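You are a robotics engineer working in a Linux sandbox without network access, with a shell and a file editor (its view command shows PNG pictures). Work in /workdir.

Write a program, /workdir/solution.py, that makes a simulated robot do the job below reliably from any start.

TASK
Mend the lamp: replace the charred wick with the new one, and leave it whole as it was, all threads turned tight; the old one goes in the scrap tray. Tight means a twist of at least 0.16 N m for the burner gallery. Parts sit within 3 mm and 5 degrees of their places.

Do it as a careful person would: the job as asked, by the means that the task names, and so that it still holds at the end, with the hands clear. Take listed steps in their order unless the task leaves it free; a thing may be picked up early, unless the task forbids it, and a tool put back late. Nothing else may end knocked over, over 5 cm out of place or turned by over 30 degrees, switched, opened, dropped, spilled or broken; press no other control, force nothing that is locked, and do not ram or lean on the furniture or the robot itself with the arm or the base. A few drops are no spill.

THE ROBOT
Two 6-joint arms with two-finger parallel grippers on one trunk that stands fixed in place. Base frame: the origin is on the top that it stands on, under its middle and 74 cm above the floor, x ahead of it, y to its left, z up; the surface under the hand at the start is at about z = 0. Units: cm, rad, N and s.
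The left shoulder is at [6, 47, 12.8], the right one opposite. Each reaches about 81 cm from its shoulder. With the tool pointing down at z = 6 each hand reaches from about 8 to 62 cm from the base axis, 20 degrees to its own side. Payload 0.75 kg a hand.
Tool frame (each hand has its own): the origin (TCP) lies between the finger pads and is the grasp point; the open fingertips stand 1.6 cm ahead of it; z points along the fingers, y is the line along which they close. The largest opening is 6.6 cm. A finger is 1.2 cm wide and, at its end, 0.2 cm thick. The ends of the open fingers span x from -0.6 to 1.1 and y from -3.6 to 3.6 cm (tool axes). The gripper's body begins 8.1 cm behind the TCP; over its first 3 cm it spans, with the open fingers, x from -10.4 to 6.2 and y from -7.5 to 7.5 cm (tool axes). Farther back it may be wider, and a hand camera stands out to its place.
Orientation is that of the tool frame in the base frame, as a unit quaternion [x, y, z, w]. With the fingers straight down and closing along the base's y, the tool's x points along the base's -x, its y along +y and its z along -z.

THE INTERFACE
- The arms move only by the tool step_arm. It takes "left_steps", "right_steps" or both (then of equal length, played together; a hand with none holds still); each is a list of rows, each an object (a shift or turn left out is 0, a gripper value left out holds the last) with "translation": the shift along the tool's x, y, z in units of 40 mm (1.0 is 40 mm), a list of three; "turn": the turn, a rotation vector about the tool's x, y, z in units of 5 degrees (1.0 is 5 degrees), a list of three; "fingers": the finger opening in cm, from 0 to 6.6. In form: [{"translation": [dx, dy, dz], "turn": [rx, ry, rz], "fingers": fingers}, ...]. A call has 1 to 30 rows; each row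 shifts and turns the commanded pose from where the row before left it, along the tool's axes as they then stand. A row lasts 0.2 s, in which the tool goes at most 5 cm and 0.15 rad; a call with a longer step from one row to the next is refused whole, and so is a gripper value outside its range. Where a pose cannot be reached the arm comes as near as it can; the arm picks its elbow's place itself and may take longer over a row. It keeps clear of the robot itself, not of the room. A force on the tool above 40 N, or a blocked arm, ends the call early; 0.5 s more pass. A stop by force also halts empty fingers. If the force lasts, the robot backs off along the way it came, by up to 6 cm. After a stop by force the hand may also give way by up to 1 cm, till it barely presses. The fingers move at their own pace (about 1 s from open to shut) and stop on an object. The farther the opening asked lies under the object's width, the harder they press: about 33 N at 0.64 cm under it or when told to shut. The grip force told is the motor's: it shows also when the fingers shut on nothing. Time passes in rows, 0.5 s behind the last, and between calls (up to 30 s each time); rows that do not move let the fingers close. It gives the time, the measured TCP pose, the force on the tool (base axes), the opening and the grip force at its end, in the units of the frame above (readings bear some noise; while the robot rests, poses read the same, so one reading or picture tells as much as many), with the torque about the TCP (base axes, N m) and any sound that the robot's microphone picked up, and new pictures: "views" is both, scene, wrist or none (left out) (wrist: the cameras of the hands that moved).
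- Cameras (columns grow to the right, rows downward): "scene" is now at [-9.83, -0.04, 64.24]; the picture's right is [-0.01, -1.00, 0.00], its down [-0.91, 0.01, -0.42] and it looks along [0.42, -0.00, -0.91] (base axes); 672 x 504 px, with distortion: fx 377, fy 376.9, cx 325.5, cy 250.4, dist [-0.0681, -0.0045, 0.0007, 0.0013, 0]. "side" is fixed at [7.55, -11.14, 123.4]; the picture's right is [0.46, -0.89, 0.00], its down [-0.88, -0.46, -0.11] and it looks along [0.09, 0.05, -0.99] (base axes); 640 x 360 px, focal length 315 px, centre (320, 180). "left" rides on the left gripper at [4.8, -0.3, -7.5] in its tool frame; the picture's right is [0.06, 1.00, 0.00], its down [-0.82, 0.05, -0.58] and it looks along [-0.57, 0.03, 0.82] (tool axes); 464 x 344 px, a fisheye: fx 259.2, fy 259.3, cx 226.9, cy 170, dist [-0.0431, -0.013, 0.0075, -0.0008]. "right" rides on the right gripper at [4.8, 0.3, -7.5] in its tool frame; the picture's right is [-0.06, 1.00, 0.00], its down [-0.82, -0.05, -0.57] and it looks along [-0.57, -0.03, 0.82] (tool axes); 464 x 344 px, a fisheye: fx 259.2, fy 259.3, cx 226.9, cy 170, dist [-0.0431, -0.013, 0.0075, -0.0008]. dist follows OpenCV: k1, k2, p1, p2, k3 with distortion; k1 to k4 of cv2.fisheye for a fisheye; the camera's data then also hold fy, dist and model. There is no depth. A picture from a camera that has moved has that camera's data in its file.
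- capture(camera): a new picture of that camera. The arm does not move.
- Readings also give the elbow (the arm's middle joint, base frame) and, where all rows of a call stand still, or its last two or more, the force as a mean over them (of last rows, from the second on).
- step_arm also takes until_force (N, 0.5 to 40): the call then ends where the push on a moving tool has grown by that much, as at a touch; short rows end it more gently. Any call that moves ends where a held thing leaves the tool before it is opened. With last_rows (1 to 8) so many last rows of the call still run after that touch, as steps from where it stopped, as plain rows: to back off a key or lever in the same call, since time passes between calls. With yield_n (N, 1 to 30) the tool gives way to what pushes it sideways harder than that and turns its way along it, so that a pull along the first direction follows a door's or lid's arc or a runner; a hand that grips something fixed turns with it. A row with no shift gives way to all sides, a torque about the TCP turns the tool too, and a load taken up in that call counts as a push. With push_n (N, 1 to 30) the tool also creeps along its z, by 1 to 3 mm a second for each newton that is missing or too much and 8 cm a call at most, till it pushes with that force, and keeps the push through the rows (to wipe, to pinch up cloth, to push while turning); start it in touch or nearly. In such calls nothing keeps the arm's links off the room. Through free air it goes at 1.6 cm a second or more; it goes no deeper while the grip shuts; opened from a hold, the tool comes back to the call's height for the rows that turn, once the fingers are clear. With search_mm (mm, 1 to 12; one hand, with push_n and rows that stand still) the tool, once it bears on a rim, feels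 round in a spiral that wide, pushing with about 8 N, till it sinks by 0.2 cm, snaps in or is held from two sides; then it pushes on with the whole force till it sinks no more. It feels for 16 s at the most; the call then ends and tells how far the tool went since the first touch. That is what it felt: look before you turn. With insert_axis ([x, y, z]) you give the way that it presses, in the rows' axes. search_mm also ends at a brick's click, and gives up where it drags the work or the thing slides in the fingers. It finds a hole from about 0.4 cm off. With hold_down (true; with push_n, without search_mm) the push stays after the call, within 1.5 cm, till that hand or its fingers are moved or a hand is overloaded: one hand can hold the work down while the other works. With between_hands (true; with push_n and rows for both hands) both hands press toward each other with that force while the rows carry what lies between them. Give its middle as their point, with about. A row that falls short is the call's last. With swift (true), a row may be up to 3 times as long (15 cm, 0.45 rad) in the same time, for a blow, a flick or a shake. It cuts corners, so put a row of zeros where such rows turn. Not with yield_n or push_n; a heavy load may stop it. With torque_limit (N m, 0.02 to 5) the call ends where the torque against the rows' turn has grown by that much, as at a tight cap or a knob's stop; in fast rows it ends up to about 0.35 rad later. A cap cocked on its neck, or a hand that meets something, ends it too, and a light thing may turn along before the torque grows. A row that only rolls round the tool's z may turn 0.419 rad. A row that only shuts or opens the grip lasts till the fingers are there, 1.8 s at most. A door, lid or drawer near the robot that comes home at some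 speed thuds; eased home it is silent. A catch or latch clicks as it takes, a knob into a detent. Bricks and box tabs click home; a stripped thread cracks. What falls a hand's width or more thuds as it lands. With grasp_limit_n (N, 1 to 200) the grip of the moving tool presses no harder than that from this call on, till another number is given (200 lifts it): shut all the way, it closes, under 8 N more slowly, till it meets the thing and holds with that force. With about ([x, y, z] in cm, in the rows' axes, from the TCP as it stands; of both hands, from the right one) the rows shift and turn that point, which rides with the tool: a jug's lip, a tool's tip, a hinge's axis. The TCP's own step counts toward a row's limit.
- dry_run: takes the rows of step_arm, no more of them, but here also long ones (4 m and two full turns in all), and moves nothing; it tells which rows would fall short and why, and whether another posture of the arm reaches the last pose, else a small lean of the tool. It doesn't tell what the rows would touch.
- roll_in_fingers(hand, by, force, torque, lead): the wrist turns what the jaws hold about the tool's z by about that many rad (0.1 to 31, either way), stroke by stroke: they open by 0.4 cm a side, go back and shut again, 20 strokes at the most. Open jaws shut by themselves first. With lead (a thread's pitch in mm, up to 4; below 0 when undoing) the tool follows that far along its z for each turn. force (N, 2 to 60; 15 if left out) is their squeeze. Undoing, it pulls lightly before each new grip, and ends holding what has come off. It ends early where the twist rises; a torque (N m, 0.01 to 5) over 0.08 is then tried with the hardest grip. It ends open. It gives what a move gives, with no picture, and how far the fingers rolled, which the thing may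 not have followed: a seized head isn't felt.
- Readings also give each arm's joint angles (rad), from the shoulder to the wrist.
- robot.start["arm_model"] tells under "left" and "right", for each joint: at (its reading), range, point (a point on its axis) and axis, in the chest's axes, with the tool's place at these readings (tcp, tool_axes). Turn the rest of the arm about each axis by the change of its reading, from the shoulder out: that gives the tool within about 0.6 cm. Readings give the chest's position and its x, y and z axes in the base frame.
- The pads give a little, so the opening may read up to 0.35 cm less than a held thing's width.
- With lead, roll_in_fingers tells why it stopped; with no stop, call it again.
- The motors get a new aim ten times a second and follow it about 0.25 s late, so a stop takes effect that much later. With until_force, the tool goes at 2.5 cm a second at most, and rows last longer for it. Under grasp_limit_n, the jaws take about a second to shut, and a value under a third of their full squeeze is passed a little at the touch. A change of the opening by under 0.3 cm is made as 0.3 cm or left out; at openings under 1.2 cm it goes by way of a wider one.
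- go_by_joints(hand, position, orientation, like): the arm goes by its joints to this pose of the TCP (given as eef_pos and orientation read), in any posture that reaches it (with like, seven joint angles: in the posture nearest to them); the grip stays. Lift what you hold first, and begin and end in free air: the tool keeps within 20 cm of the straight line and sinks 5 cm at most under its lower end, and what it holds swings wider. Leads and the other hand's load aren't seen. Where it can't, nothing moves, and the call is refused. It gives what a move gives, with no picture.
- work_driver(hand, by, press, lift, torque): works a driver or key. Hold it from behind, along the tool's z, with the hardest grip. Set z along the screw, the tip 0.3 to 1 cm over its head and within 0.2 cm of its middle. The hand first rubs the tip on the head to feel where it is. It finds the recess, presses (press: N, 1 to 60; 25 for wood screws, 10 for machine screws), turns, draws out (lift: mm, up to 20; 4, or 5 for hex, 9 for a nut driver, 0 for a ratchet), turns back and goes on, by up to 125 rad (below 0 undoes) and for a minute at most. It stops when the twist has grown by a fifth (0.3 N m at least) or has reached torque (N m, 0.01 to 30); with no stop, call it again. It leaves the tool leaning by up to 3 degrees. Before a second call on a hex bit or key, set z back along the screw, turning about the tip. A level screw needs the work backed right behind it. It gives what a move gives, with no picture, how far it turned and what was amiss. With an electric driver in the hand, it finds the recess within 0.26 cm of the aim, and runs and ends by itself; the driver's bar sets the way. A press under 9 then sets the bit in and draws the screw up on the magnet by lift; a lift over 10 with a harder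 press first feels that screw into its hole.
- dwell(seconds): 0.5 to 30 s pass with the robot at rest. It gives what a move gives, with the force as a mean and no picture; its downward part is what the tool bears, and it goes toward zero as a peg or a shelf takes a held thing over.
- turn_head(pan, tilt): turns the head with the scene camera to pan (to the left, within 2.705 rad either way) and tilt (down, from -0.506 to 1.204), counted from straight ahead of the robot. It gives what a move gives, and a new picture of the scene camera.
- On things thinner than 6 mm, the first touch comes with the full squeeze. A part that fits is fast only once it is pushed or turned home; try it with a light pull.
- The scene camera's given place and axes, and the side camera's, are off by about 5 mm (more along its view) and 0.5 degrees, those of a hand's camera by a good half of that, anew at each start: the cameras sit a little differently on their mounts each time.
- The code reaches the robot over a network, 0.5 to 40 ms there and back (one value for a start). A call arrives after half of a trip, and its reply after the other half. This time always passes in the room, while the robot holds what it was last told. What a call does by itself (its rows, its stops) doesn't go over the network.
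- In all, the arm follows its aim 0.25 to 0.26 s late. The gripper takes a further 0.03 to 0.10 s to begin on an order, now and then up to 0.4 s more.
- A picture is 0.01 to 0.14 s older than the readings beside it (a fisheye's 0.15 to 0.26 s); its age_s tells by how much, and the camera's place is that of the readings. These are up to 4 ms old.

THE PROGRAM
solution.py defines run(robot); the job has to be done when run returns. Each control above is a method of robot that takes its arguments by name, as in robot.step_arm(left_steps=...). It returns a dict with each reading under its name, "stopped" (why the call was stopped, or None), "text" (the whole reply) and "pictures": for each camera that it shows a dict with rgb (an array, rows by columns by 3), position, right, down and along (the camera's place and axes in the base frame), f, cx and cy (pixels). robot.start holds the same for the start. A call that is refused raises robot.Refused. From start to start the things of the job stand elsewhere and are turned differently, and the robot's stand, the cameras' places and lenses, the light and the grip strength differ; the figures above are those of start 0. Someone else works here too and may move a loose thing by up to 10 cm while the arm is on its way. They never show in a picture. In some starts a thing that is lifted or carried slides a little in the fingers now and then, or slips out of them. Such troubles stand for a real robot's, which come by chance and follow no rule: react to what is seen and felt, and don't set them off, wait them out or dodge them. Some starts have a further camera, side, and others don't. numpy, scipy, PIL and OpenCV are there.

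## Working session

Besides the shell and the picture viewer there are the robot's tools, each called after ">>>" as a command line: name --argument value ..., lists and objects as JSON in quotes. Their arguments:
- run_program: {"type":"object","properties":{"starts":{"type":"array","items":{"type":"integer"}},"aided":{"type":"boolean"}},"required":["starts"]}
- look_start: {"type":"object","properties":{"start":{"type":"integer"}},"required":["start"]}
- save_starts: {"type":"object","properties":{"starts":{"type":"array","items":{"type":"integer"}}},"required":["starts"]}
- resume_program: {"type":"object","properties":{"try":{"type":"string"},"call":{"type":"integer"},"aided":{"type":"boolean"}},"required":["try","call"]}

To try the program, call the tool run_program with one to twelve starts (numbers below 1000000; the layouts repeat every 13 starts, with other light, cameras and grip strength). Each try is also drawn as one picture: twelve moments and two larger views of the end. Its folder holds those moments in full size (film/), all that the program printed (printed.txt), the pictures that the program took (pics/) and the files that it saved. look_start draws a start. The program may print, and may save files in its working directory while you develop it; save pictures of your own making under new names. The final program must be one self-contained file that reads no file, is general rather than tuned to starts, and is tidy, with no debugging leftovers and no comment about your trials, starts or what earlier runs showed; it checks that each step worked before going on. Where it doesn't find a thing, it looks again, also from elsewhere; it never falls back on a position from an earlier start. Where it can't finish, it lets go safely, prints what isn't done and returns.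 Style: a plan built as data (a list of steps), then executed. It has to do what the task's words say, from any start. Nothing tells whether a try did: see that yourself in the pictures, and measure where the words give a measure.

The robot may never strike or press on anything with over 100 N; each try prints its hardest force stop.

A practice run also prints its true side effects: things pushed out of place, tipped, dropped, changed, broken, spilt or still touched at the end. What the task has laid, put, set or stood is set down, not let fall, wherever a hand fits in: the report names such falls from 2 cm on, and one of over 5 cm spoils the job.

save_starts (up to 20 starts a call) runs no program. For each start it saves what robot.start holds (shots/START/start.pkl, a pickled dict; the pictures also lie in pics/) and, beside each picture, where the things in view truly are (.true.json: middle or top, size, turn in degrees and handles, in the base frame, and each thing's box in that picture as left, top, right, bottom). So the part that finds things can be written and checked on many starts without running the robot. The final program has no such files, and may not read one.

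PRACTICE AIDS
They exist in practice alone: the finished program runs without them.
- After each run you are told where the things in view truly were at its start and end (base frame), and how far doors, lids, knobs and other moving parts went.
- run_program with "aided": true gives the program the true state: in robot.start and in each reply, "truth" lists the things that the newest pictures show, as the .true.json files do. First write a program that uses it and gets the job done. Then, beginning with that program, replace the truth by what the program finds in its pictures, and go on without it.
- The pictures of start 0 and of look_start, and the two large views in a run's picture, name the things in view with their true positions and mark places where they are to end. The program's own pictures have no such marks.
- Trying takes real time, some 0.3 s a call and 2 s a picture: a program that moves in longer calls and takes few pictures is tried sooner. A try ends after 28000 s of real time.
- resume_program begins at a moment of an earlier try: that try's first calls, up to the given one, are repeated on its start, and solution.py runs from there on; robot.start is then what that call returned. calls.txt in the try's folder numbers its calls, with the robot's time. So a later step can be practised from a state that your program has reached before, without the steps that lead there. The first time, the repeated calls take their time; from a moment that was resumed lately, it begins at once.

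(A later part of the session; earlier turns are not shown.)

>>> run_program --starts '[1,2,3,4,5,6,7,8,9,10,11,12]' --aided true

```text
start 1: the program ran to its end; ended at 330 s after 163 calls; force stops 1, the hardest at 40 N; side effects: ol wick old is still touched; ol spreader is still touched; picture: runs/036_start1/film.png
truly, at the start (base frame, cm): lamp base middle [17.1, -6.9, 7.0], turned -99.0 degrees; new wick middle [-2.1, -18.0, 1.8], turned -76.0 degrees; lamp chimney middle [17.1, -6.9, 17.9], turned -99.0 degrees; lamp shade middle [17.1, -6.9, 17.3], turned -99.0 degrees; flame spreader middle [17.1, -6.9, 13.9], turned -99.0 degrees; scrap top [21.6, -27.3, 0.4], turned -114.0 degrees; leaflet middle [45.0, -33.7, 13.3], turned -78.0 degrees; scrap tray middle [21.6, -27.3, 1.1], turned -114.0 degrees
truly, at the end (base frame, cm): lamp base middle [32.8, -29.1, 8.8], turned -150.0 degrees; new wick middle [-2.1, -18.0, 1.8], turned -76.0 degrees; lamp chimney middle [29.4, 7.8, 6.8], turned -106.0 degrees; lamp shade middle [41.3, 3.1, 4.1], turned -120.0 degrees; burner gallery middle [33.8, -30.2, 12.7], turned -150.0 degrees; flame spreader middle [34.5, -30.9, 15.2], turned -150.0 degrees; charred wick middle [34.1, -30.6, 13.6], turned -154.0 degrees; scrap top [21.8, -29.3, 2.2], turned -137.0 degrees; leaflet middle [47.6, -34.1, 13.3], turned -82.0 degrees; scrap tray middle [22.0, -29.5, 2.9], turned -137.0 degrees; wooden holder middle [-4.5, 21.2, 0.8], turned -98.0 degrees
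[ 0.13 -0.93  0.  ] mm F [-1.48 -5.64 -5.67] w 4.09
     sight1.0 #15 chimney: at [16.38 -6.91 23.55] moved [-0.03  0.14 -0.06] tilt [-0.56 -0.63] n=194 share=0.90 | err [-0.62 -0.11 -0.05] true tilt 1
     spot [28.58  7.51  0.  ]
     [96] right travel [28.62  7.58 15.98] z [ 0.12  0.31 -0.94] q [67. 36. 51.  1. 72.  1.] err [ 0.35 -0.09 -0.45]
     sight1.0 #16 chimney: at [28.84  7.37  9.79] moved [-0.03 -0.    0.  ] tilt [0.73 0.62] n=188 share=0.88 | err [-0.56 -0.33 -0.21] true tilt 1
     [105] right feel (-1.0, 1.5) {} past -0.51 off [0.61 0.53 0.  ] mm F [2.78 6.93 0.66] w 4.09
     right jaws (6.6,) -> 6.59 F [-2.46 -5.6  -3.51]
     sight2.0 #17 chimney: at [28.76  7.55  6.61] moved [ 0.1  -0.03 -0.65] tilt [0. 0.] n=159 share=0.92 | err [-0.64 -0.25 -0.19] true tilt 0
== 5 at call 112 t=242.7 cpu=21: hold the lamp's foot
     [115] left travel [14.32  3.66  5.65] z [ 0.16 -0.83 -0.53] q [ 79.  10. 138.   4. -28.  -5.] err [ 0.59  0.22 -0.33]
     fit #18 lamp: at [16.79 -6.79  6.98] moved [0.4  0.3  0.04] tilt [-0.28  0.11] n=307 share=0.67 | err [-0.31  0.11 -0.02] true tilt 0
     left jaws (0,) -> 0.0 F [0.21 4.67 2.53]
     [130] left feel (-0.6, 0.8) {} past 0.02 off [ 1.25 -1.18  0.  ] mm F [-1.12  8.54  9.36] w 0.0
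== 6 at call 131 t=277.3 cpu=22: pull the flame spreader out
     [132] right travel [16.04 -8.4  21.51] z [ 0.06  0.25 -0.97] q [76. -3. 97.  0. 68.  2.] err [-0.16 -0.08  0.35]
     fit #19 lamp: at [16.37 -7.07  6.96] moved [-0.02  0.02  0.02] tilt [0.3  0.39] n=415 share=0.97 | err [-0.73 -0.17 -0.04] true tilt 0
     sight0.5 #19 flame spreader: at [16.23 -7.54 14.42] moved [-0.18 -0.51  0.61] tilt [-0.44 -0.24] n=70 share=0.61 | err [-0.87 -0.64  0.52] true tilt 0
     right jaws (0, 200) -> 3.38 F [-0.02 -4.47  1.28]
     [150] right feel (-9, 0.7) {'lag': 2.2} past 0.73 off [-1.37 -7.04  0.06] mm F [ -1.92  -7.4  -21.87] w 3.38
     sight1.0 #20 flame spreader: at [16.07 -7.75 16.39] moved [-0.26 -0.71 -0.19] tilt [0.95 1.75] n=78 share=0.63 | err [-0.93 -0.75 -0.21] true tilt 2
     spot [ 29.67 -40.66   0.  ]
     [163] t=330.0 step_arm stopped=stopped in row 4 (right hand): the force on the tool passed its limit at 40 N (the readings are from after the stop); the commanded pose is now the measured one heard=None
  the right arm was stopped: stopped in row 4 (right hand): the force on the tool passed its limit at 40 N (the readings are from after the stop); the commanded pose is now the measured one
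NOT DONE from 6

start 2: the program ran to its end; ended at 1372 s after 818 calls; force stops 0; side effects: none; picture: runs/036_start2/film.png
truly, at the start (base frame, cm): lamp base middle [18.0, -8.8, 7.0], turned -88.0 degrees; new wick middle [4.2, -13.9, 1.8], turned -99.0 degrees; lamp chimney middle [18.0, -8.8, 17.9], turned -88.0 degrees; lamp shade middle [18.0, -8.8, 17.3], turned -88.0 degrees; flame spreader middle [18.0, -8.8, 13.9], turned -88.0 degrees; scrap top [14.4, -28.4, 0.4], turned -76.0 degrees; leaflet middle [50.6, -39.8, 13.3], turned -91.0 degrees; scrap tray middle [14.4, -28.4, 1.1], turned -76.0 degrees
truly, at the end (base frame, cm): lamp base middle [17.8, -9.5, 7.0], turned -91.0 degrees; new wick middle [17.8, -9.5, 12.2], turned -78.0 degrees; lamp chimney middle [17.8, -9.6, 17.9], turned -89.0 degrees; lamp shade middle [18.0, -9.5, 17.3], turned -88.0 degrees; burner gallery middle [17.8, -9.5, 11.2], turned -124.0 degrees; flame spreader middle [17.8, -9.5, 13.9], turned -94.0 degrees; charred wick middle [14.9, -27.8, 2.2], turned -97.0 degrees; scrap top [14.4, -28.4, 0.4], turned -76.0 degrees; leaflet middle [50.6, -39.8, 13.3], turned -91.0 degrees; scrap tray middle [14.4, -28.4, 1.1], turned -76.0 degrees
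tilt [1.3  0.77] n=124 share=0.98 | err [-0.22 -0.39 -0.06] true tilt 0
     [727] right feel (-4.6000000000000005, 0.6) {} past -0.02 off [-0.15  1.94 -0.02] mm F [-0.43  2.39  9.66] w 4.04
     right jaws (6.6,) -> 6.6 F [ 1.32  1.01 -0.6 ]
     fit #54 lamp: at [17.59 -9.86  6.99] moved [0.01 0.03 0.05] tilt [1.05 0.75] n=187 share=0.96 | err [-0.21 -0.36 -0.01] true tilt 0
     sight1.0 #54 chimney: at [17.63 -9.91 17.91] moved [-0.17 -0.19 -0.03] tilt [-0.2  -0.22] n=174 share=0.98 | err [-0.07 -0.31  0.01] true tilt 0
  the chimney sits 3.9 mm and 1.6 degrees from its place
== 16 at call 733 t=1251.5 cpu=36: put the shade on
     [734] right travel [39.51 -7.24 13.68] z [ 0.27  0.32 -0.91] q [48. 17. 88.  5. 49.  3.] err [ 0.09 -0.14 -0.35]
     sight2.0 #55 shade: at [41.21 -5.2   3.6 ] moved [-0.02 -0.01 -0.01] tilt [ 0.17 -0.04] n=175 share=0.89 | err [-0.29 -0.3  -0.5 ] true tilt 0
     right jaws (0, 20) -> 5.74 F [ 7.96  8.73 -0.29]
     sight1.0 #56 shade: at [41.19 -5.23  6.1 ] moved [-0.06 -0.07  0.05] tilt [ 0.14 -0.04] n=182 share=0.83 | err [-0.31 -0.33 -0.4 ] true tilt 0
     [751] right travel [18.06 -9.6  34.98] z [ 0.12  0.39 -0.91] q [71. -8. 76.  6. 84.  3.] err [-0.23 -0.18  0.58]
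     sight1.0 #57 shade: at [17.8  -9.7  31.17] moved [-0.    0.01  0.  ] tilt [0.84 0.12] n=182 share=0.82 | err [-0.   -0.3  -0.03] true tilt 1
     sight1.0 #58 shade: at [17.96 -9.58 30.2 ] moved [ 0. -0.  0.] tilt [1.09 1.02] n=187 share=0.85 | err [-0.04 -0.28 -0.1 ] true tilt 2
     [810] right feel (-11.8, 0.6) {} past 0.05 off [ 0.15 -0.26  0.  ] mm F [-1.03  3.01 11.02] w 5.74
     right jaws (6.6,) -> 6.6 F [1.62 7.34 1.79]
     fit #59 lamp: at [17.7  -9.75  6.87] moved [ 0.1   0.12 -0.12] tilt [ 0.83 -0.04] n=178 share=0.50 | err [-0.1  -0.25 -0.13] true tilt 0
     sight3 #59 lamp: at [17.7  -9.75  6.87] moved [ 0.11  0.12 -0.12] tilt [ 0.81 -0.03] n=181 share=0.51 | err [-0.1  -0.25 -0.13] true tilt 0
     sight12 #59 lamp: at [17.7  -9.75  6.87] moved [ 0.11  0.12 -0.12] tilt [ 0.81 -0.03] n=181 share=0.51 | err [-0.1  -0.25 -0.13] true tilt 0
     sight1.0 #59 shade: at [17.91 -9.72 17.19] moved [0.07 0.03 0.02] tilt [-0.21 -0.34] n=117 share=0.81 | err [-0.09 -0.22 -0.11] true tilt 0
  the shade sits 0.2 mm and 1.1 degrees from its place
== 17 at call 816 t=1358.4 cpu=41: check the lamp and stand clear
     [818] right travel [ 29.99 -46.98  36.  ] z [ 0.34  0.   -0.94] q [ -2. -30.  94.   5.  94.   3.] err [0.42 0.04 0.14]
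ALL DONE 818

start 3: the program ran to its end; ended at 907 s after 505 calls; force stops 0; side effects: ol font is still touched; ol gallery is still touched; picture: runs/036_start3/film.png
truly, at the start (base frame, cm): lamp base middle [19.1, -0.7, 7.0], turned -73.0 degrees; new wick middle [1.4, -8.6, 1.8], turned -101.0 degrees; lamp chimney middle [19.1, -0.7, 17.9], turned -73.0 degrees; lamp shade middle [19.1, -0.7, 17.3], turned -73.0 degrees; burner gallery middle [19.1, -0.7, 11.2], turned -73.0 degrees; flame spreader middle [19.1, -0.7, 13.9], turned -73.0 degrees; scrap top [12.9, -20.6, 0.4], turned -107.0 degrees; leaflet middle [39.9, -39.5, 13.3], turned -87.0 degrees; scrap tray middle [12.9, -20.6, 1.1], turned -107.0 degrees; wooden holder middle [13.3, 26.4, 0.8], turned -114.0 degrees
truly, at the end (base frame, cm): lamp base middle [19.1, -1.2, 7.0], turned -74.0 degrees; new wick middle [19.1, -1.2, 12.2], turned -144.0 degrees; lamp chimney middle [23.4, -37.7, 6.8], turned -119.0 degrees; lamp shade middle [41.4, 0.2, 4.1], turned -93.0 degrees; burner gallery middle [19.2, -1.2, 16.6], turned -73.0 degrees; flame spreader middle [-3.4, -29.4, 1.7], turned -30.0 degrees; charred wick middle [13.1, -20.4, 2.2], turned -71.0 degrees; scrap top [12.9, -20.6, 0.4], turned -107.0 degrees; wooden holder middle [13.3, 26.4, 0.8], turned -114.0 degrees; scrap tray middle [12.9, -20.6, 1.1], turned -107.0 degrees; leaflet middle [39.9, -39.5, 13.3], turned -87.0 degrees
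oved [-0.44 -0.11 -0.56] tilt [ 8.5  -1.62] n=110 share=0.51 | err [ 0.12 -0.04  0.55] true tilt 0
     fit #41 lamp: at [19.75 -1.01  6.99] moved [ 0.01  0.   -0.03] tilt [0.02 0.1 ] n=282 share=0.98 | err [ 0.65  0.09 -0.01] true tilt 0
     [434] right feel (-4.500000000000001, 0.6) {} past -1.17 off [-0.36  0.05  0.  ] mm F [ 1.55  6.99 11.31] w 5.62
     [436] right travel [19.8  -0.94 18.34] z [-0. -0. -1.] q [75. 25. 63. -2. 92.  1.] err [0.01 0.09 0.02]
     sight1.0 #42 burner gallery: at [19.34 -1.01 17.22] moved [-0.43 -0.12 -0.6 ] tilt [ 8.   -1.83] n=111 share=0.52 | err [ 0.14 -0.01  0.62] true tilt 0
     fit #42 lamp: at [19.72 -1.05  7.02] moved [-0.04 -0.04  0.03] tilt [0.21 0.1 ] n=275 share=0.98 | err [0.62 0.05 0.02] true tilt 0
     [450] right feel (-4.500000000000001, 0.6) {} past -3.41 off [-0.33  0.26  0.  ] mm F [0.81 2.11 7.82] w 5.62
     [452] right travel [19.8  -0.98 18.37] z [-0. -0. -1.] q [74. 25. 63. -2. 93.  1.] err [ 0.01 -0.06 -0.06]
     sight1.0 #43 burner gallery: at [19.31 -1.22 17.2 ] moved [-0.44 -0.14 -0.57] tilt [ 8.11 -1.09] n=116 share=0.54 | err [ 0.11 -0.12  0.6 ] true tilt 0
     fit #43 lamp: at [19.72 -1.06  7.01] moved [ 0.   -0.01 -0.01] tilt [0.1  0.05] n=285 share=0.97 | err [0.62 0.04 0.01] true tilt 0
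     [465] right feel (-4.500000000000001, 0.6) {} past -3.39 off [ 0.87  0.05 -0.  ] mm F [ 2.15  8.5  10.24] w 5.62
     [467] right travel [19.78 -1.   18.36] z [-0. -0. -1.] q [74. 25. 64. -2. 92.  1.] err [ 0.02 -0.06  0.1 ]
     sight1.0 #44 burner gallery: at [19.35 -1.19 17.31] moved [-0.41 -0.09 -0.6 ] tilt [ 7.65 -2.24] n=103 share=0.50 | err [0.15 0.01 0.61] true tilt 0
     fit #44 lamp: at [19.73 -1.05  7.02] moved [0.01 0.01 0.01] tilt [0.09 0.11] n=279 share=0.95 | err [0.63 0.05 0.02] true tilt 0
     [489] right feel (-4.500000000000001, 0.6) {} past -1.19 off [ 0.01 -0.74  0.  ] mm F [0.57 3.75 9.48] w 5.62
     [491] right travel [19.79 -0.98 18.37] z [-0. -0. -1.] q [74. 25. 63. -2. 93.  1.] err [-0.09 -0.05  0.17]
     sight1.0 #45 burner gallery: at [19.22 -1.17 17.4 ] moved [-0.45 -0.1  -0.61] tilt [ 8.95 -2.48] n=107 share=0.50 | err [ 0.12 -0.07  0.6 ] true tilt 0
     fit #45 lamp: at [19.7  -1.14  7.02] moved [-0.03 -0.09 -0.  ] tilt [0.14 0.12] n=277 share=0.97 | err [0.6  0.06 0.02] true tilt 0
     [504] right feel (-4.500000000000001, 0.6) {} past -3.40 off [ 0.32  0.88 -0.  ] mm F [ 3.33 11.97  6.83] w 5.62
  the burner gallery catches on its way down
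NOT DONE from 11

start 4: the program ran to its end; ended at 1409 s after 804 calls; force stops 0; side effects: none; picture: runs/036_start4/film.png
truly, at the start (base frame, cm): lamp base middle [17.7, 0.9, 7.0], turned -81.0 degrees; new wick middle [2.1, -14.4, 1.8], turned -80.0 degrees; lamp chimney middle [17.7, 0.9, 17.9], turned -81.0 degrees; lamp shade middle [17.7, 0.9, 17.3], turned -81.0 degrees; burner gallery middle [17.7, 0.9, 11.2], turned -81.0 degrees; flame spreader middle [17.7, 0.9, 13.9], turned -81.0 degrees; scrap top [21.6, -20.9, 0.4], turned -111.0 degrees; leaflet middle [43.4, -36.0, 13.3], turned -90.0 degrees; scrap tray middle [21.6, -20.9, 1.1], turned -111.0 degrees; wooden holder middle [15.3, 20.1, 0.8], turned -70.0 degrees
truly, at the end (base frame, cm): lamp base middle [17.7, 0.6, 7.0], turned -81.0 degrees; new wick middle [17.7, 0.5, 12.2], turned -102.0 degrees; lamp chimney middle [17.8, 0.6, 17.9], turned -91.0 degrees; lamp shade middle [17.8, 0.8, 17.3], turned -79.0 degrees; burner gallery middle [17.7, 0.6, 11.2], turned -131.0 degrees; flame spreader middle [17.7, 0.6, 13.9], turned -81.0 degrees; charred wick middle [22.1, -21.0, 2.2], turned -98.0 degrees; scrap top [21.6, -20.9, 0.4], turned -111.0 degrees; leaflet middle [43.4, -36.0, 13.3], turned -90.0 degrees
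82 0.98] n=159 share=0.99 | err [ 0.03 -0.16  0.02] true tilt 0
     sight1.0 #54 chimney: at [18.05  0.74 23.75] moved [-0.   -0.01  0.01] tilt [0.57 1.11] n=171 share=0.86 | err [ 0.05 -0.16  0.05] true tilt 2
     fit #54 lamp: at [17.76  0.47  7.01] moved [ 0.03  0.03 -0.01] tilt [1.13 1.03] n=143 share=1.00 | err [ 0.06 -0.13  0.01] true tilt 0
     [717] right feel (-4.6000000000000005, 0.6) {} past -0.05 off [ 0.35  0.07 -0.01] mm F [ 1.05  8.03 10.58] w 4.0
     right jaws (6.6,) -> 6.59 F [ 0.41  2.37 -0.23]
     fit #55 lamp: at [17.76  0.47  7.01] moved [ 0.01  0.   -0.01] tilt [0.63 1.16] n=194 share=0.95 | err [ 0.06 -0.13  0.01] true tilt 0
     sight1.0 #55 chimney: at [17.89  0.67 17.59] moved [ 0.01 -0.02 -0.37] tilt [0.27 2.57] n=107 share=0.66 | err [ 0.09  0.07 -0.31] true tilt 0
  the chimney sits 3.9 mm and 1.5 degrees from its place
== 16 at call 723 t=1290.7 cpu=37: put the shade on
     [724] right travel [44.52 -0.96 13.6 ] z [ 0.34  0.41 -0.85] q [50. 30. 70.  1. 48. -5.] err [ 0.3  -0.02  0.42]
     sight2.0 #56 shade: at [46.73  1.68  3.9 ] moved [-0.01 -0.01 -0.  ] tilt [-0.04  0.01] n=161 share=0.88 | err [ 0.13 -0.12 -0.2 ] true tilt 0
     right jaws (0, 20) -> 5.74 F [-2.27 -2.57 -0.12]
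     sight1.0 #57 shade: at [46.7   1.6   6.26] moved [-0.06 -0.04  0.03] tilt [ 0.02 -0.1 ] n=127 share=0.63 | err [ 0.1  -0.1  -0.14] true tilt 0
     [738] right travel [17.99  0.81 35.13] z [ 0.12  0.49 -0.86] q [76. 10. 58.  0. 81. -5.] err [-0.28 -0.13  0.31]
     sight1.0 #58 shade: at [17.71  0.8  30.94] moved [-0.03 -0.04  0.03] tilt [0.45 0.81] n=130 share=0.65 | err [ 0.11 -0.1  -0.06] true tilt 1
     sight1.0 #59 shade: at [18.04  0.94 30.24] moved [ 0.    0.01 -0.  ] tilt [0.27 1.03] n=130 share=0.65 | err [ 0.14 -0.06 -0.06] true tilt 1
     [796] right feel (-11.8, 0.6) {} past 0.05 off [ 0.24  0.05 -0.  ] mm F [-0.25  5.26  8.91] w 5.74
     right jaws (6.6,) -> 6.59 F [ 0.66  4.05 -0.95]
     fit #60 lamp: at [17.82  0.62  7.01] moved [0.06 0.15 0.01] tilt [ 0.02 -0.42] n=234 share=0.73 | err [0.12 0.02 0.01] true tilt 0
     sight1.0 #60 shade: at [17.95  0.8  17.26] moved [ 0.13  0.26 -0.06] tilt [-0.2  -0.41] n=112 share=0.78 | err [ 0.15  0.   -0.04] true tilt 0
  the shade sits 2.9 mm and 0.2 degrees from its place
== 17 at call 802 t=1397.2 cpu=42: check the lamp and stand clear
     [804] right travel [ 29.98 -47.01  36.  ] z [ 0.34  0.   -0.94] q [ -1. -31.  94.   2.  95.  -6.] err [-0.06 -0.08  0.43]
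ALL DONE 804

start 5: the program ran to its end; ended at 1398 s after 836 calls; force stops 0; side effects: none; picture: runs/036_start5/film.png
truly, at the start (base frame, cm): lamp base middle [16.0, 3.3, 7.0], turned -95.0 degrees; new wick middle [0.8, -15.4, 1.8], turned -84.0 degrees; lamp chimney middle [16.0, 3.3, 17.9], turned -95.0 degrees; lamp shade middle [16.0, 3.3, 17.3], turned -95.0 degrees; burner gallery middle [16.0, 3.3, 11.2], turned -95.0 degrees; flame spreader middle [16.0, 3.3, 13.9], turned -95.0 degrees; scrap top [14.1, -19.5, 0.4], turned -61.0 degrees; scrap tray middle [14.1, -19.5, 1.1], turned -61.0 degrees; leaflet middle [39.4, -35.1, 13.3], turned -103.0 degrees; wooden holder middle [16.4, 31.2, 0.8], turned -94.0 degrees
truly, at the end (base frame, cm): lamp base middle [16.1, 3.0, 7.0], turned -95.0 degrees; new wick middle [16.2, 3.1, 12.2], turned -143.0 degrees; lamp chimney middle [16.1, 3.0, 17.9], turned -91.0 degrees; lamp shade middle [16.3, 3.2, 17.3], turned -93.0 degrees; burner gallery middle [16.1, 3.0, 11.2], turned -141.0 degrees; flame spreader middle [16.1, 3.0, 13.9], turned -71.0 degrees; charred wick middle [14.8, -19.4, 2.2], turned -103.0 degrees; scrap top [14.1, -19.4, 0.4], turned -61.0 degrees; leaflet middle [39.4, -35.1, 13.3], turned -103.0 degrees; wooden holder middle [16.4, 31.2, 0.8], turned -94.0 degrees
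[0.87 0.6 ] n=131 share=1.00 | err [ 0.14 -0.18  0.01] true tilt 0
     sight1.0 #56 chimney: at [16.55  3.06 23.6 ] moved [ 0.01 -0.02  0.01] tilt [0.75 0.8 ] n=186 share=0.93 | err [ 0.25 -0.24 -0.  ] true tilt 1
     fit #56 lamp: at [16.31  2.84  6.98] moved [ 0.07  0.03 -0.04] tilt [0.58 0.88] n=126 share=1.00 | err [ 0.21 -0.16 -0.02] true tilt 0
     [752] right feel (-4.6000000000000005, 0.6) {} past -0.08 off [-0.16 -0.86  0.01] mm F [ 3.19 14.17  5.89] w 4.03
     right jaws (6.6,) -> 6.59 F [-0.87 -1.98 -3.34]
     fit #57 lamp: at [16.28  2.87  6.99] moved [-0.02  0.03  0.02] tilt [0.53 0.57] n=195 share=0.98 | err [ 0.18 -0.13 -0.01] true tilt 0
     sight1.0 #57 chimney: at [16.3   2.79 17.92] moved [-0.09 -0.19 -0.02] tilt [-0.34 -0.67] n=168 share=0.95 | err [ 0.2  -0.21  0.02] true tilt 0
  the chimney sits 3.5 mm and 1.5 degrees from its place
== 16 at call 759 t=1288.0 cpu=37: put the shade on
     [760] right travel [40.79 -1.64 13.61] z [ 0.32  0.42 -0.85] q [52. 23. 80.  2. 44. -2.] err [ 0.13 -0.28  0.21]
     sight2.0 #58 shade: at [42.89  1.08  3.87] moved [-0.   -0.02 -0.04] tilt [-0.1   0.29] n=155 share=0.82 | err [ 0.19 -0.22 -0.23] true tilt 0
     right jaws (0, 20) -> 5.67 F [-6.9  -8.47 -0.08]
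     sight1.0 #59 shade: at [42.88  1.04  6.58] moved [-0.03 -0.09  0.05] tilt [-0.58 -0.26] n=138 share=0.69 | err [ 0.18 -0.26 -0.22] true tilt 0
     [770] right travel [16.55  3.14 35.24] z [ 0.1   0.51 -0.85] q [78. 14. 51.  2. 82. -2.] err [-0.31  0.04  0.19]
     sight1.0 #60 shade: at [16.22  3.18 30.77] moved [-0.02  0.02  0.01] tilt [0.24 0.3 ] n=140 share=0.69 | err [ 0.22 -0.12 -0.03] true tilt 1
     [827] right feel (-11.8, 0.6) {} past 0.03 off [ 0.28  0.18 -0.  ] mm F [0.93 6.49 9.43] w 5.67
     right jaws (6.6,) -> 6.59 F [ 1.94 12.6   2.78]
     fit #61 lamp: at [16.63  3.41  6.74] moved [ 0.35  0.54 -0.26] tilt [-0.58 -0.8 ] n=181 share=0.57 | err [ 0.53  0.41 -0.26] true tilt 0
     sight3 #61 lamp: at [16.7   3.53  6.74] moved [ 0.42  0.66 -0.25] tilt [-0.94 -1.37] n=197 share=0.61 | err [ 0.6   0.53 -0.26] true tilt 0
     sight1.0 #61 shade: at [16.53  3.08 17.21] moved [-0.   -0.2   0.18] tilt [-0.4 -0.6] n=103 share=0.75 | err [ 0.23 -0.12 -0.09] true tilt 0
  the shade sits 2.4 mm and 0.9 degrees from its place
== 17 at call 834 t=1386.2 cpu=40: check the lamp and stand clear
     [836] right travel [ 30. -47.  36.] z [ 0.34  0.   -0.94] q [ -3. -31.  94.   4.  96.  -4.] err [-0.53 -0.28  0.55]
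ALL DONE 836

start 6: the program ran to its end; ended at 1127 s after 636 calls; force stops 0; side effects: ol font is still touched; ol gallery is still touched; ol spreader is still touched; picture: runs/036_start6/film.png
truly, at the start (base frame, cm): lamp base middle [16.2, -2.9, 7.0], turned -82.0 degrees; new wick middle [-3.1, -12.8, 1.8], turned -106.0 degrees; lamp chimney middle [16.2, -2.9, 17.9], turned -82.0 degrees; lamp shade middle [16.2, -2.9, 17.3], turned -82.0 degrees; burner gallery middle [16.2, -2.9, 11.2], turned -82.0 degrees; flame spreader middle [16.2, -2.9, 13.9], turned -82.0 degrees; scrap top [12.3, -20.6, 0.4], turned -91.0 degrees; leaflet middle [40.1, -37.0, 13.3], turned -71.0 degrees; scrap tray middle [12.3, -20.6, 1.1], turned -91.0 degrees; wooden holder middle [12.5, 26.7, 0.8], turned -71.0 degrees
truly, at the end (base frame, cm): lamp base middle [16.2, -3.1, 7.0], turned -83.0 degrees; new wick middle [16.3, -3.1, 12.2], turned -154.0 degrees; lamp chimney middle [22.5, -35.4, 6.8], turned -125.0 degrees; lamp shade middle [39.1, 3.9, 4.1], turned -102.0 degrees; burner gallery middle [16.2, -3.1, 11.2], turned -133.0 degrees; flame spreader middle [16.2, -3.0, 14.0], turned -88.0 degrees; charred wick middle [13.1, -19.7, 2.2], turned -77.0 degrees; scrap top [12.4, -20.4, 0.4], turned -91.0 degrees; wooden holder middle [12.5, 26.7, 0.8], turned -71.0 degrees; scrap tray middle [12.4, -20.4, 1.1], turned -91.0 degrees; leaflet middle [40.1, -37.0, 13.3], turned -71.0 degrees
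6. -151.] err [-0.1  -0.03  0.02]
     fit #44 lamp: at [15.8  -3.07  6.93] moved [ 0.02 -0.01 -0.01] tilt [ 0.16 -0.34] n=482 share=0.98 | err [-0.4   0.03 -0.07] true tilt 0
     right jaws (0, 200) -> 5.52 F [-1.   -1.73  2.02]
     right jaws (6.6,) -> 6.59 F [0.22 0.71 0.16]
     [552] right travel [15.83 -3.13 17.73] z [-0.    0.01 -1.  ] q [  76.   17.   75.    3.   86. -151.] err [-0.03  0.15  0.41]
     fit #45 lamp: at [15.8  -3.07  6.95] moved [-0.    0.    0.02] tilt [ 0.16 -0.34] n=495 share=0.98 | err [-0.4   0.03 -0.05] true tilt 0
     right jaws (0, 200) -> 5.52 F [-0.09 -0.49  4.3 ]
     right jaws (6.6,) -> 6.59 F [0.16 2.18 0.19]
  the gallery is tight at 0.75 N m
     fit #46 lamp: at [15.71 -3.13  6.97] moved [-0.09 -0.06  0.01] tilt [ 0.29 -0.04] n=478 share=0.98 | err [-0.49 -0.03 -0.03] true tilt 0
     sight1.0 #46 burner gallery: at [15.84 -3.07 10.85] moved [ 0.12  0.06 -0.32] tilt [-0.1 -0. ] n=98 share=0.82 | err [-0.36  0.03 -0.35] true tilt 0
  the burner gallery sits 3.4 mm and 0.4 degrees from its place
== 13 at call 589 t=1052.0 cpu=32: press the flame spreader in
     [591] right travel [ -3.44 -30.02   8.57] z [-0.13  0.23 -0.97] q [118. -38. 152.   2.  50.   0.] err [ 0.31 -0.19 -0.02]
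     sight2.0 #47 flame spreader: at [ -4.14 -28.82   0.94] moved [-0.02 -0.02  0.08] tilt [-0.08  0.07] n=80 share=0.73 | err [-0.74  0.48 -0.76] true tilt 0
     right jaws (0, 200) -> 3.28 F [-2.23  0.36  4.68]
     sight1.0 #48 flame spreader: at [ -3.98 -29.28   4.31] moved [ 0.21 -0.59  0.73] tilt [ 0.02 -0.25] n=90 share=1.00 | err [-0.48 -0.08  0.01] true tilt 0
     [603] right travel [15.95 -2.37 18.34] z [ 0.05  0.26 -0.97] q [77. 10. 87.  3. 67. -1.] err [-0.68  0.45 -0.23]
     sight1.0 #49 flame spreader: at [15.09 -2.73 17.05] moved [-0.01 -0.05  0.04] tilt [0.65 0.75] n=80 share=0.90 | err [-0.41 -0.13 -0.05] true tilt 0
     fit #49 lamp: at [15.76 -3.15  6.98] moved [ 0.05 -0.02  0.01] tilt [0.33 0.11] n=327 share=0.96 | err [-0.44 -0.05 -0.02] true tilt 0
     sight1.0 #50 flame spreader: at [15.77 -3.11 16.84] moved [ 0.   -0.    0.01] tilt [ 0.52 -0.02] n=89 share=0.98 | err [-0.43 -0.11 -0.06] true tilt 1
     fit #50 lamp: at [15.75 -3.17  6.96] moved [-0.01 -0.02 -0.02] tilt [0.24 0.2 ] n=326 share=0.98 | err [-0.45 -0.07 -0.04] true tilt 0
     [625] right feel (-1.9000000000000015, 0.6) {} past -0.13 off [-0.07 -0.01  0.  ] mm F [-0.3  -2.29  8.71] w 3.23
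  the flame spreader does not snap home
NOT DONE from 13

start 7: the program ran to its end; ended at 343 s after 178 calls; force stops 1, the hardest at 51 N; side effects: ol gallery is still touched; ol spreader is still touched; picture: runs/036_start7/film.png
truly, at the start (base frame, cm): lamp base middle [16.2, -9.6, 7.0], turned -75.0 degrees; new wick middle [-3.7, -19.5, 1.8], turned -102.0 degrees; lamp chimney middle [16.2, -9.6, 17.9], turned -75.0 degrees; lamp shade middle [16.2, -9.6, 17.3], turned -75.0 degrees; burner gallery middle [16.2, -9.6, 11.2], turned -75.0 degrees; flame spreader middle [16.2, -9.6, 13.9], turned -75.0 degrees; scrap top [12.9, -30.7, 0.4], turned -102.0 degrees; leaflet middle [47.0, -36.1, 13.3], turned -81.0 degrees; scrap tray middle [12.9, -30.7, 1.1], turned -102.0 degrees
truly, at the end (base frame, cm): lamp base middle [27.4, -18.1, 7.1], turned -96.0 degrees; new wick middle [-3.7, -19.5, 1.8], turned -102.0 degrees; lamp chimney middle [30.1, -40.7, 6.8], turned -131.0 degrees; lamp shade middle [34.8, 6.4, 4.1], turned -85.0 degrees; burner gallery middle [27.4, -18.1, 11.3], turned -96.0 degrees; flame spreader middle [27.5, -18.1, 14.0], turned -96.0 degrees; charred wick middle [27.4, -18.1, 12.3], turned -97.0 degrees; scrap top [12.9, -30.7, 0.4], turned -102.0 degrees; wooden holder middle [1.7, 15.9, 0.8], turned -58.0 degrees; scrap tray middle [12.9, -30.7, 1.1], turned -102.0 degrees; leaflet middle [47.0, -36.1, 13.3], turned -81.0 degrees
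] w 4.1
     sight1.0 #15 chimney: at [16.02 -9.5  23.85] moved [ 0.01  0.07 -0.01] tilt [-0.53 -0.7 ] n=187 share=0.89 | err [-0.28 -0.    0.05] true tilt 1
     spot [ 29.68 -40.65   0.  ]
     [107] right travel [ 29.73 -40.63  15.81] z [ 0.32  0.08 -0.94] q [ 14. -34. 135.   1.  58.  -5.] err [0.03 0.34 0.41]
     sight1.0 #16 chimney: at [ 29.75 -40.2   10.45] moved [ 0.01  0.02 -0.19] tilt [-0.45 -1.03] n=144 share=0.70 | err [-0.05  0.3  -0.25] true tilt 2
     [117] right feel (-1.0, 1.5) {} past 0.27 off [3.01 2.1  0.  ] mm F [-4.51  0.11 10.02] w 4.1
     right jaws (6.6,) -> 6.59 F [-4.54 -1.21 -2.65]
     sight2.0 #17 chimney: at [ 29.89 -40.56   6.64] moved [-0.15 -0.18  0.17] tilt [-0.09  0.57] n=135 share=0.78 | err [-0.21  0.14 -0.16] true tilt 0
== 5 at call 123 t=248.5 cpu=18: hold the lamp's foot
     [127] left travel [15.57  1.42  5.65] z [ 0.03 -0.85 -0.53] q [ 72.  12. 132. -31. -25.  18.] err [ 0.34  0.47 -0.11]
     fit #18 lamp: at [15.58 -9.53  6.94] moved [-0.37  0.04 -0.09] tilt [-0.14  0.31] n=329 share=0.75 | err [-0.62  0.07 -0.06] true tilt 0
     left jaws (0,) -> 0.0 F [-1.29  5.84  3.27]
     [142] left feel (-0.6, 0.8) {} past 0.02 off [-0.04 -1.19  0.  ] mm F [-0.28  4.46  9.19] w 0.0
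== 6 at call 143 t=289.0 cpu=18: pull the flame spreader out
     [145] right travel [ 15.57 -10.95  21.59] z [ 0.07  0.25 -0.97] q [ 75.  -7. 102.  -1.  70.  -4.] err [ 0.11  0.22 -0.51]
     fit #19 lamp: at [15.81 -9.54  7.05] moved [-0.13  0.02  0.02] tilt [0.12 0.17] n=418 share=0.99 | err [-0.39  0.06  0.05] true tilt 0
     sight0.5 #19 flame spreader: at [15.83 -9.5  13.85] moved [ 0.01  0.03 -0.05] tilt [-0.04  0.59] n=98 share=0.91 | err [-0.37  0.1  -0.05] true tilt 0
     right jaws (0, 200) -> 3.38 F [1.82 5.77 2.43]
     [166] right feel (-9, 0.7) {'lag': 2.2} past 0.91 off [-2.39 -7.46  0.03] mm F [ -0.55  -2.29 -22.32] w 3.38
     sight1.0 #20 flame spreader: at [ 15.5  -10.19  16.58] moved [-0.28 -0.74 -0.29] tilt [-0.22  2.76] n=59 share=0.60 | err [-0.6  -0.69 -0.22] true tilt 2
     spot [ 28.64 -24.36   0.  ]
     [178] t=343.0 step_arm stopped=stopped in row 24 (right hand): the force on the tool passed its limit at 51 N (the readings are from after the stop); the commanded pose is now the measured one heard=None
  the right arm was stopped: stopped in row 24 (right hand): the force on the tool passed its limit at 51 N (the readings are from after the stop); the commanded pose is now the measured one
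NOT DONE from 6

start 8: the program ran to its end; ended at 608 s after 297 calls; force stops 1, the hardest at 44 N; side effects: ol font is still touched; ol gallery is still touched; picture: runs/036_start8/film.png
truly, at the start (base frame, cm): lamp base middle [17.4, 2.5, 7.0], turned -109.0 degrees; new wick middle [-2.7, -14.2, 1.8], turned -124.0 degrees; lamp chimney middle [17.4, 2.5, 17.9], turned -109.0 degrees; lamp shade middle [17.4, 2.5, 17.3], turned -109.0 degrees; burner gallery middle [17.4, 2.5, 11.2], turned -109.0 degrees; flame spreader middle [17.4, 2.5, 13.9], turned -109.0 degrees; scrap top [19.4, -19.3, 0.4], turned -76.0 degrees; scrap tray middle [19.4, -19.3, 1.1], turned -76.0 degrees; leaflet middle [40.7, -38.4, 13.3], turned -96.0 degrees; wooden holder middle [-3.2, 15.0, 0.8], turned -65.0 degrees
truly, at the end (base frame, cm): lamp base middle [17.5, 2.0, 7.0], turned -110.0 degrees; new wick middle [-2.7, -14.2, 1.8], turned -124.0 degrees; lamp chimney middle [22.8, -37.1, 6.8], turned -157.0 degrees; lamp shade middle [44.1, 2.1, 4.1], turned -135.0 degrees; burner gallery middle [5.1, -26.6, 2.0], turned -132.0 degrees; flame spreader middle [-5.4, -28.3, 1.7], turned -67.0 degrees; charred wick middle [17.6, 2.1, 12.2], turned -110.0 degrees; scrap top [19.4, -19.3, 0.4], turned -76.0 degrees; scrap tray middle [19.4, -19.3, 1.1], turned -76.0 degrees; wooden holder middle [-3.2, 15.0, 0.8], turned -65.0 degrees; leaflet middle [40.7, -38.4, 13.3], turned -96.0 degrees
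r [-0.03  0.12 -0.17]
     fit #23 lamp: at [17.07  1.95  6.97] moved [ 0.02 -0.31 -0.03] tilt [0.4  0.03] n=475 share=0.95 | err [-0.43 -0.15 -0.03] true tilt 0
     right jaws (0, 200) -> 5.58 F [-0.49 -4.01  2.13]
     right jaws (6.6,) -> 6.6 F [-1.69 -6.9  -2.68]
     [200] right travel [17.15  1.95 17.83] z [-0.01 -0.   -1.  ] q [ 75.  30.  55.   5.  95. 146.] err [0.08 0.1  0.19]
     fit #24 lamp: at [17.08  1.94  6.96] moved [ 0.01 -0.01 -0.  ] tilt [ 0.5  -0.01] n=471 share=0.96 | err [-0.42 -0.16 -0.04] true tilt 0
     right jaws (0, 200) -> 5.54 F [0.43 1.61 4.15]
     right jaws (6.6,) -> 6.6 F [1.56 5.   1.26]
     [228] right travel [17.18  1.94 18.  ] z [-0.01  0.   -1.  ] q [ 75.  30.  55.   5.  95. 146.] err [-0.11  0.12  0.39]
     fit #25 lamp: at [17.09  1.92  6.99] moved [ 0.01 -0.02  0.02] tilt [ 0.29 -0.11] n=474 share=0.95 | err [-0.41 -0.18 -0.01] true tilt 0
     right jaws (0, 200) -> 5.58 F [ -3.01 -10.75   0.09]
     right jaws (6.6,) -> 6.56 F [-0.94 -2.54 -1.81]
     [253] right travel [17.15  1.9  18.19] z [-0.01  0.   -1.  ] q [ 75.  30.  55.   5.  96. 146.] err [0.02 0.1  0.38]
     fit #26 lamp: at [17.08  1.93  6.98] moved [-0.01  0.01 -0.01] tilt [ 0.4  -0.13] n=476 share=0.96 | err [-0.42 -0.07 -0.02] true tilt 0
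     right jaws (0, 200) -> 5.54 F [-0.57 -1.3   2.58]
     [271] right feel (-9, 0.5) {'lag': 0.6} past 0.55 off [ 1.2  2.1 -0. ] mm F [ 1.29  3.57 -1.68] w 5.54
     [274] right feel (-9, 0.7) {'lag': 2.2} past 0.73 off [ 0.2  -0.04 -0.  ] mm F [-0.74 -0.91 -4.19] w 5.54
     sight1.0 #27 burner gallery: at [17.27  2.07 18.64] moved [-0.08 -0.08 -0.11] tilt [ 0.08 -0.76] n=206 share=0.87 | err [-0.43 -0.23 -0.16] true tilt 0
== 8 at call 279 t=573.6 cpu=25: put the burner gallery aside
     spot [  5.12 -27.03   0.  ]
     [282] right travel [  5.13 -27.15   6.11] z [-0.01 -0.   -1.  ] q [ 90. -21. 145.   4.  56.  -4.] err [ 0.25 -0.15 -0.01]
     sight1.0 #28 burner gallery: at [  5.36 -27.19   5.48] moved [-0.01 -0.    0.  ] tilt [ 0.22 -0.72] n=215 share=0.74 | err [ 0.06 -0.29 -0.12] true tilt 1
     [297] t=607.7 step_arm stopped=stopped in row 3 (right hand): the force on the tool passed its limit at 44 N (the readings are from after the stop); the commanded pose is now the measured one heard=None
  the right arm was stopped: stopped in row 3 (right hand): the force on the tool passed its limit at 44 N (the readings are from after the stop); the commanded pose is now the measured one
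NOT DONE from 8

start 9: the program ran to its end; ended at 1412 s after 817 calls; force stops 0; side effects: none; picture: runs/036_start9/film.png
truly, at the start (base frame, cm): lamp base middle [18.7, -0.7, 7.0], turned -67.0 degrees; new wick middle [-0.5, -9.8, 1.8], turned -117.0 degrees; lamp chimney middle [18.7, -0.7, 17.9], turned -67.0 degrees; lamp shade middle [18.7, -0.7, 17.3], turned -67.0 degrees; burner gallery middle [18.7, -0.7, 11.2], turned -67.0 degrees; flame spreader middle [18.7, -0.7, 13.9], turned -67.0 degrees; scrap top [12.5, -23.3, 0.4], turned -81.0 degrees; leaflet middle [40.4, -39.0, 13.3], turned -80.0 degrees; scrap tray middle [12.5, -23.3, 1.1], turned -81.0 degrees
truly, at the end (base frame, cm): lamp base middle [18.8, -0.8, 7.0], turned -68.0 degrees; new wick middle [18.8, -0.9, 12.2], turned -122.0 degrees; lamp chimney middle [18.9, -0.9, 17.9], turned -67.0 degrees; lamp shade middle [18.9, -0.9, 17.3], turned -68.0 degrees; burner gallery middle [18.8, -0.8, 11.2], turned -96.0 degrees; flame spreader middle [18.8, -0.8, 13.9], turned -68.0 degrees; charred wick middle [13.0, -22.8, 2.2], turned -68.0 degrees; scrap top [12.5, -23.3, 0.4], turned -81.0 degrees; leaflet middle [40.4, -39.0, 13.3], turned -80.0 degrees
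8] z [ 0.1   0.33 -0.94] q [74. 13. 64.  1. 83.  2.] err [ 0.44  0.38 -0.57]
     sight1.0 #53 chimney: at [19.35 -0.56 23.46] moved [0.   0.03 0.02] tilt [-0.67  0.97] n=195 share=0.89 | err [-0.05 -0.26 -0.04] true tilt 1
     fit #53 lamp: at [18.73 -1.08  6.91] moved [-0.05 -0.09 -0.04] tilt [0.65 0.96] n=132 share=1.00 | err [-0.07 -0.28 -0.09] true tilt 0
     [727] right feel (-4.6000000000000005, 0.6) {} past -0.04 off [-0.08  0.09 -0.  ] mm F [1.98 4.33 9.93] w 4.06
     right jaws (6.6,) -> 6.56 F [ 0.29  1.6  -0.78]
     fit #54 lamp: at [18.76 -1.04  6.97] moved [0.03 0.04 0.06] tilt [0.45 0.8 ] n=202 share=0.98 | err [-0.04 -0.24 -0.03] true tilt 0
     sight1.0 #54 chimney: at [18.86 -1.   17.86] moved [ 0.01 -0.11 -0.06] tilt [-0.24 -0.33] n=169 share=0.93 | err [-0.04 -0.1  -0.04] true tilt 0
  the chimney sits 2.2 mm and 1.3 degrees from its place
== 16 at call 733 t=1292.8 cpu=38: put the shade on
     [734] right travel [37.57 -1.91 13.95] z [ 0.24  0.35 -0.91] q [54. 22. 79.  3. 52.  2.] err [ 0.21 -0.28  0.15]
     sight2.0 #55 shade: at [39.08  0.29  3.88] moved [-0.03 -0.   -0.  ] tilt [ 0.12 -0.24] n=170 share=0.89 | err [ 0.08 -0.31 -0.22] true tilt 0
     right jaws (0, 20) -> 5.7 F [-6.33 -8.93 -0.07]
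     sight1.0 #56 shade: at [39.02  0.37  6.5 ] moved [-0.01 -0.01  0.03] tilt [ 0.31 -0.44] n=194 share=0.88 | err [ 0.12 -0.43 -0.2 ] true tilt 0
     [748] right travel [18.96 -0.71 35.18] z [ 0.11  0.39 -0.91] q [75. 13. 50.  2. 91.  2.] err [-0.33  0.09  0.55]
     sight1.0 #57 shade: at [18.65 -0.58 31.12] moved [-0.  0.  0.] tilt [-0.01  0.27] n=184 share=0.83 | err [-0.05 -0.08 -0.08] true tilt 0
     sight1.0 #58 shade: at [18.98 -0.68 30.35] moved [-0. -0.  0.] tilt [0.39 0.6 ] n=185 share=0.83 | err [-0.02 -0.08 -0.15] true tilt 1
     [808] right feel (-11.8, 0.6) {} past 0.09 off [ 0.58 -0.22 -0.  ] mm F [1.39 4.89 7.74] w 5.7
     right jaws (6.6,) -> 6.59 F [ 2.98 10.72  2.38]
     fit #59 lamp: at [18.94 -0.82  6.88] moved [ 0.18  0.22 -0.09] tilt [-0.25 -0.44] n=266 share=0.75 | err [ 0.14 -0.02 -0.12] true tilt 0
     sight1.0 #59 shade: at [18.95 -0.9  17.16] moved [ 0.06  0.01 -0.02] tilt [-0.3  -0.44] n=111 share=0.77 | err [ 0.05  0.   -0.14] true tilt 0
  the shade sits 0.6 mm and 0.0 degrees from its place
== 17 at call 815 t=1401.2 cpu=41: check the lamp and stand clear
     [817] right travel [ 30.01 -46.99  36.  ] z [ 0.34  0.   -0.94] q [ -2. -32.  95.   5.  94.   0.] err [-0.42 -0.13  0.18]
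ALL DONE 817

start 10: the program ran to its end; ended at 1403 s after 830 calls; force stops 0; side effects: none; picture: runs/036_start10/film.png
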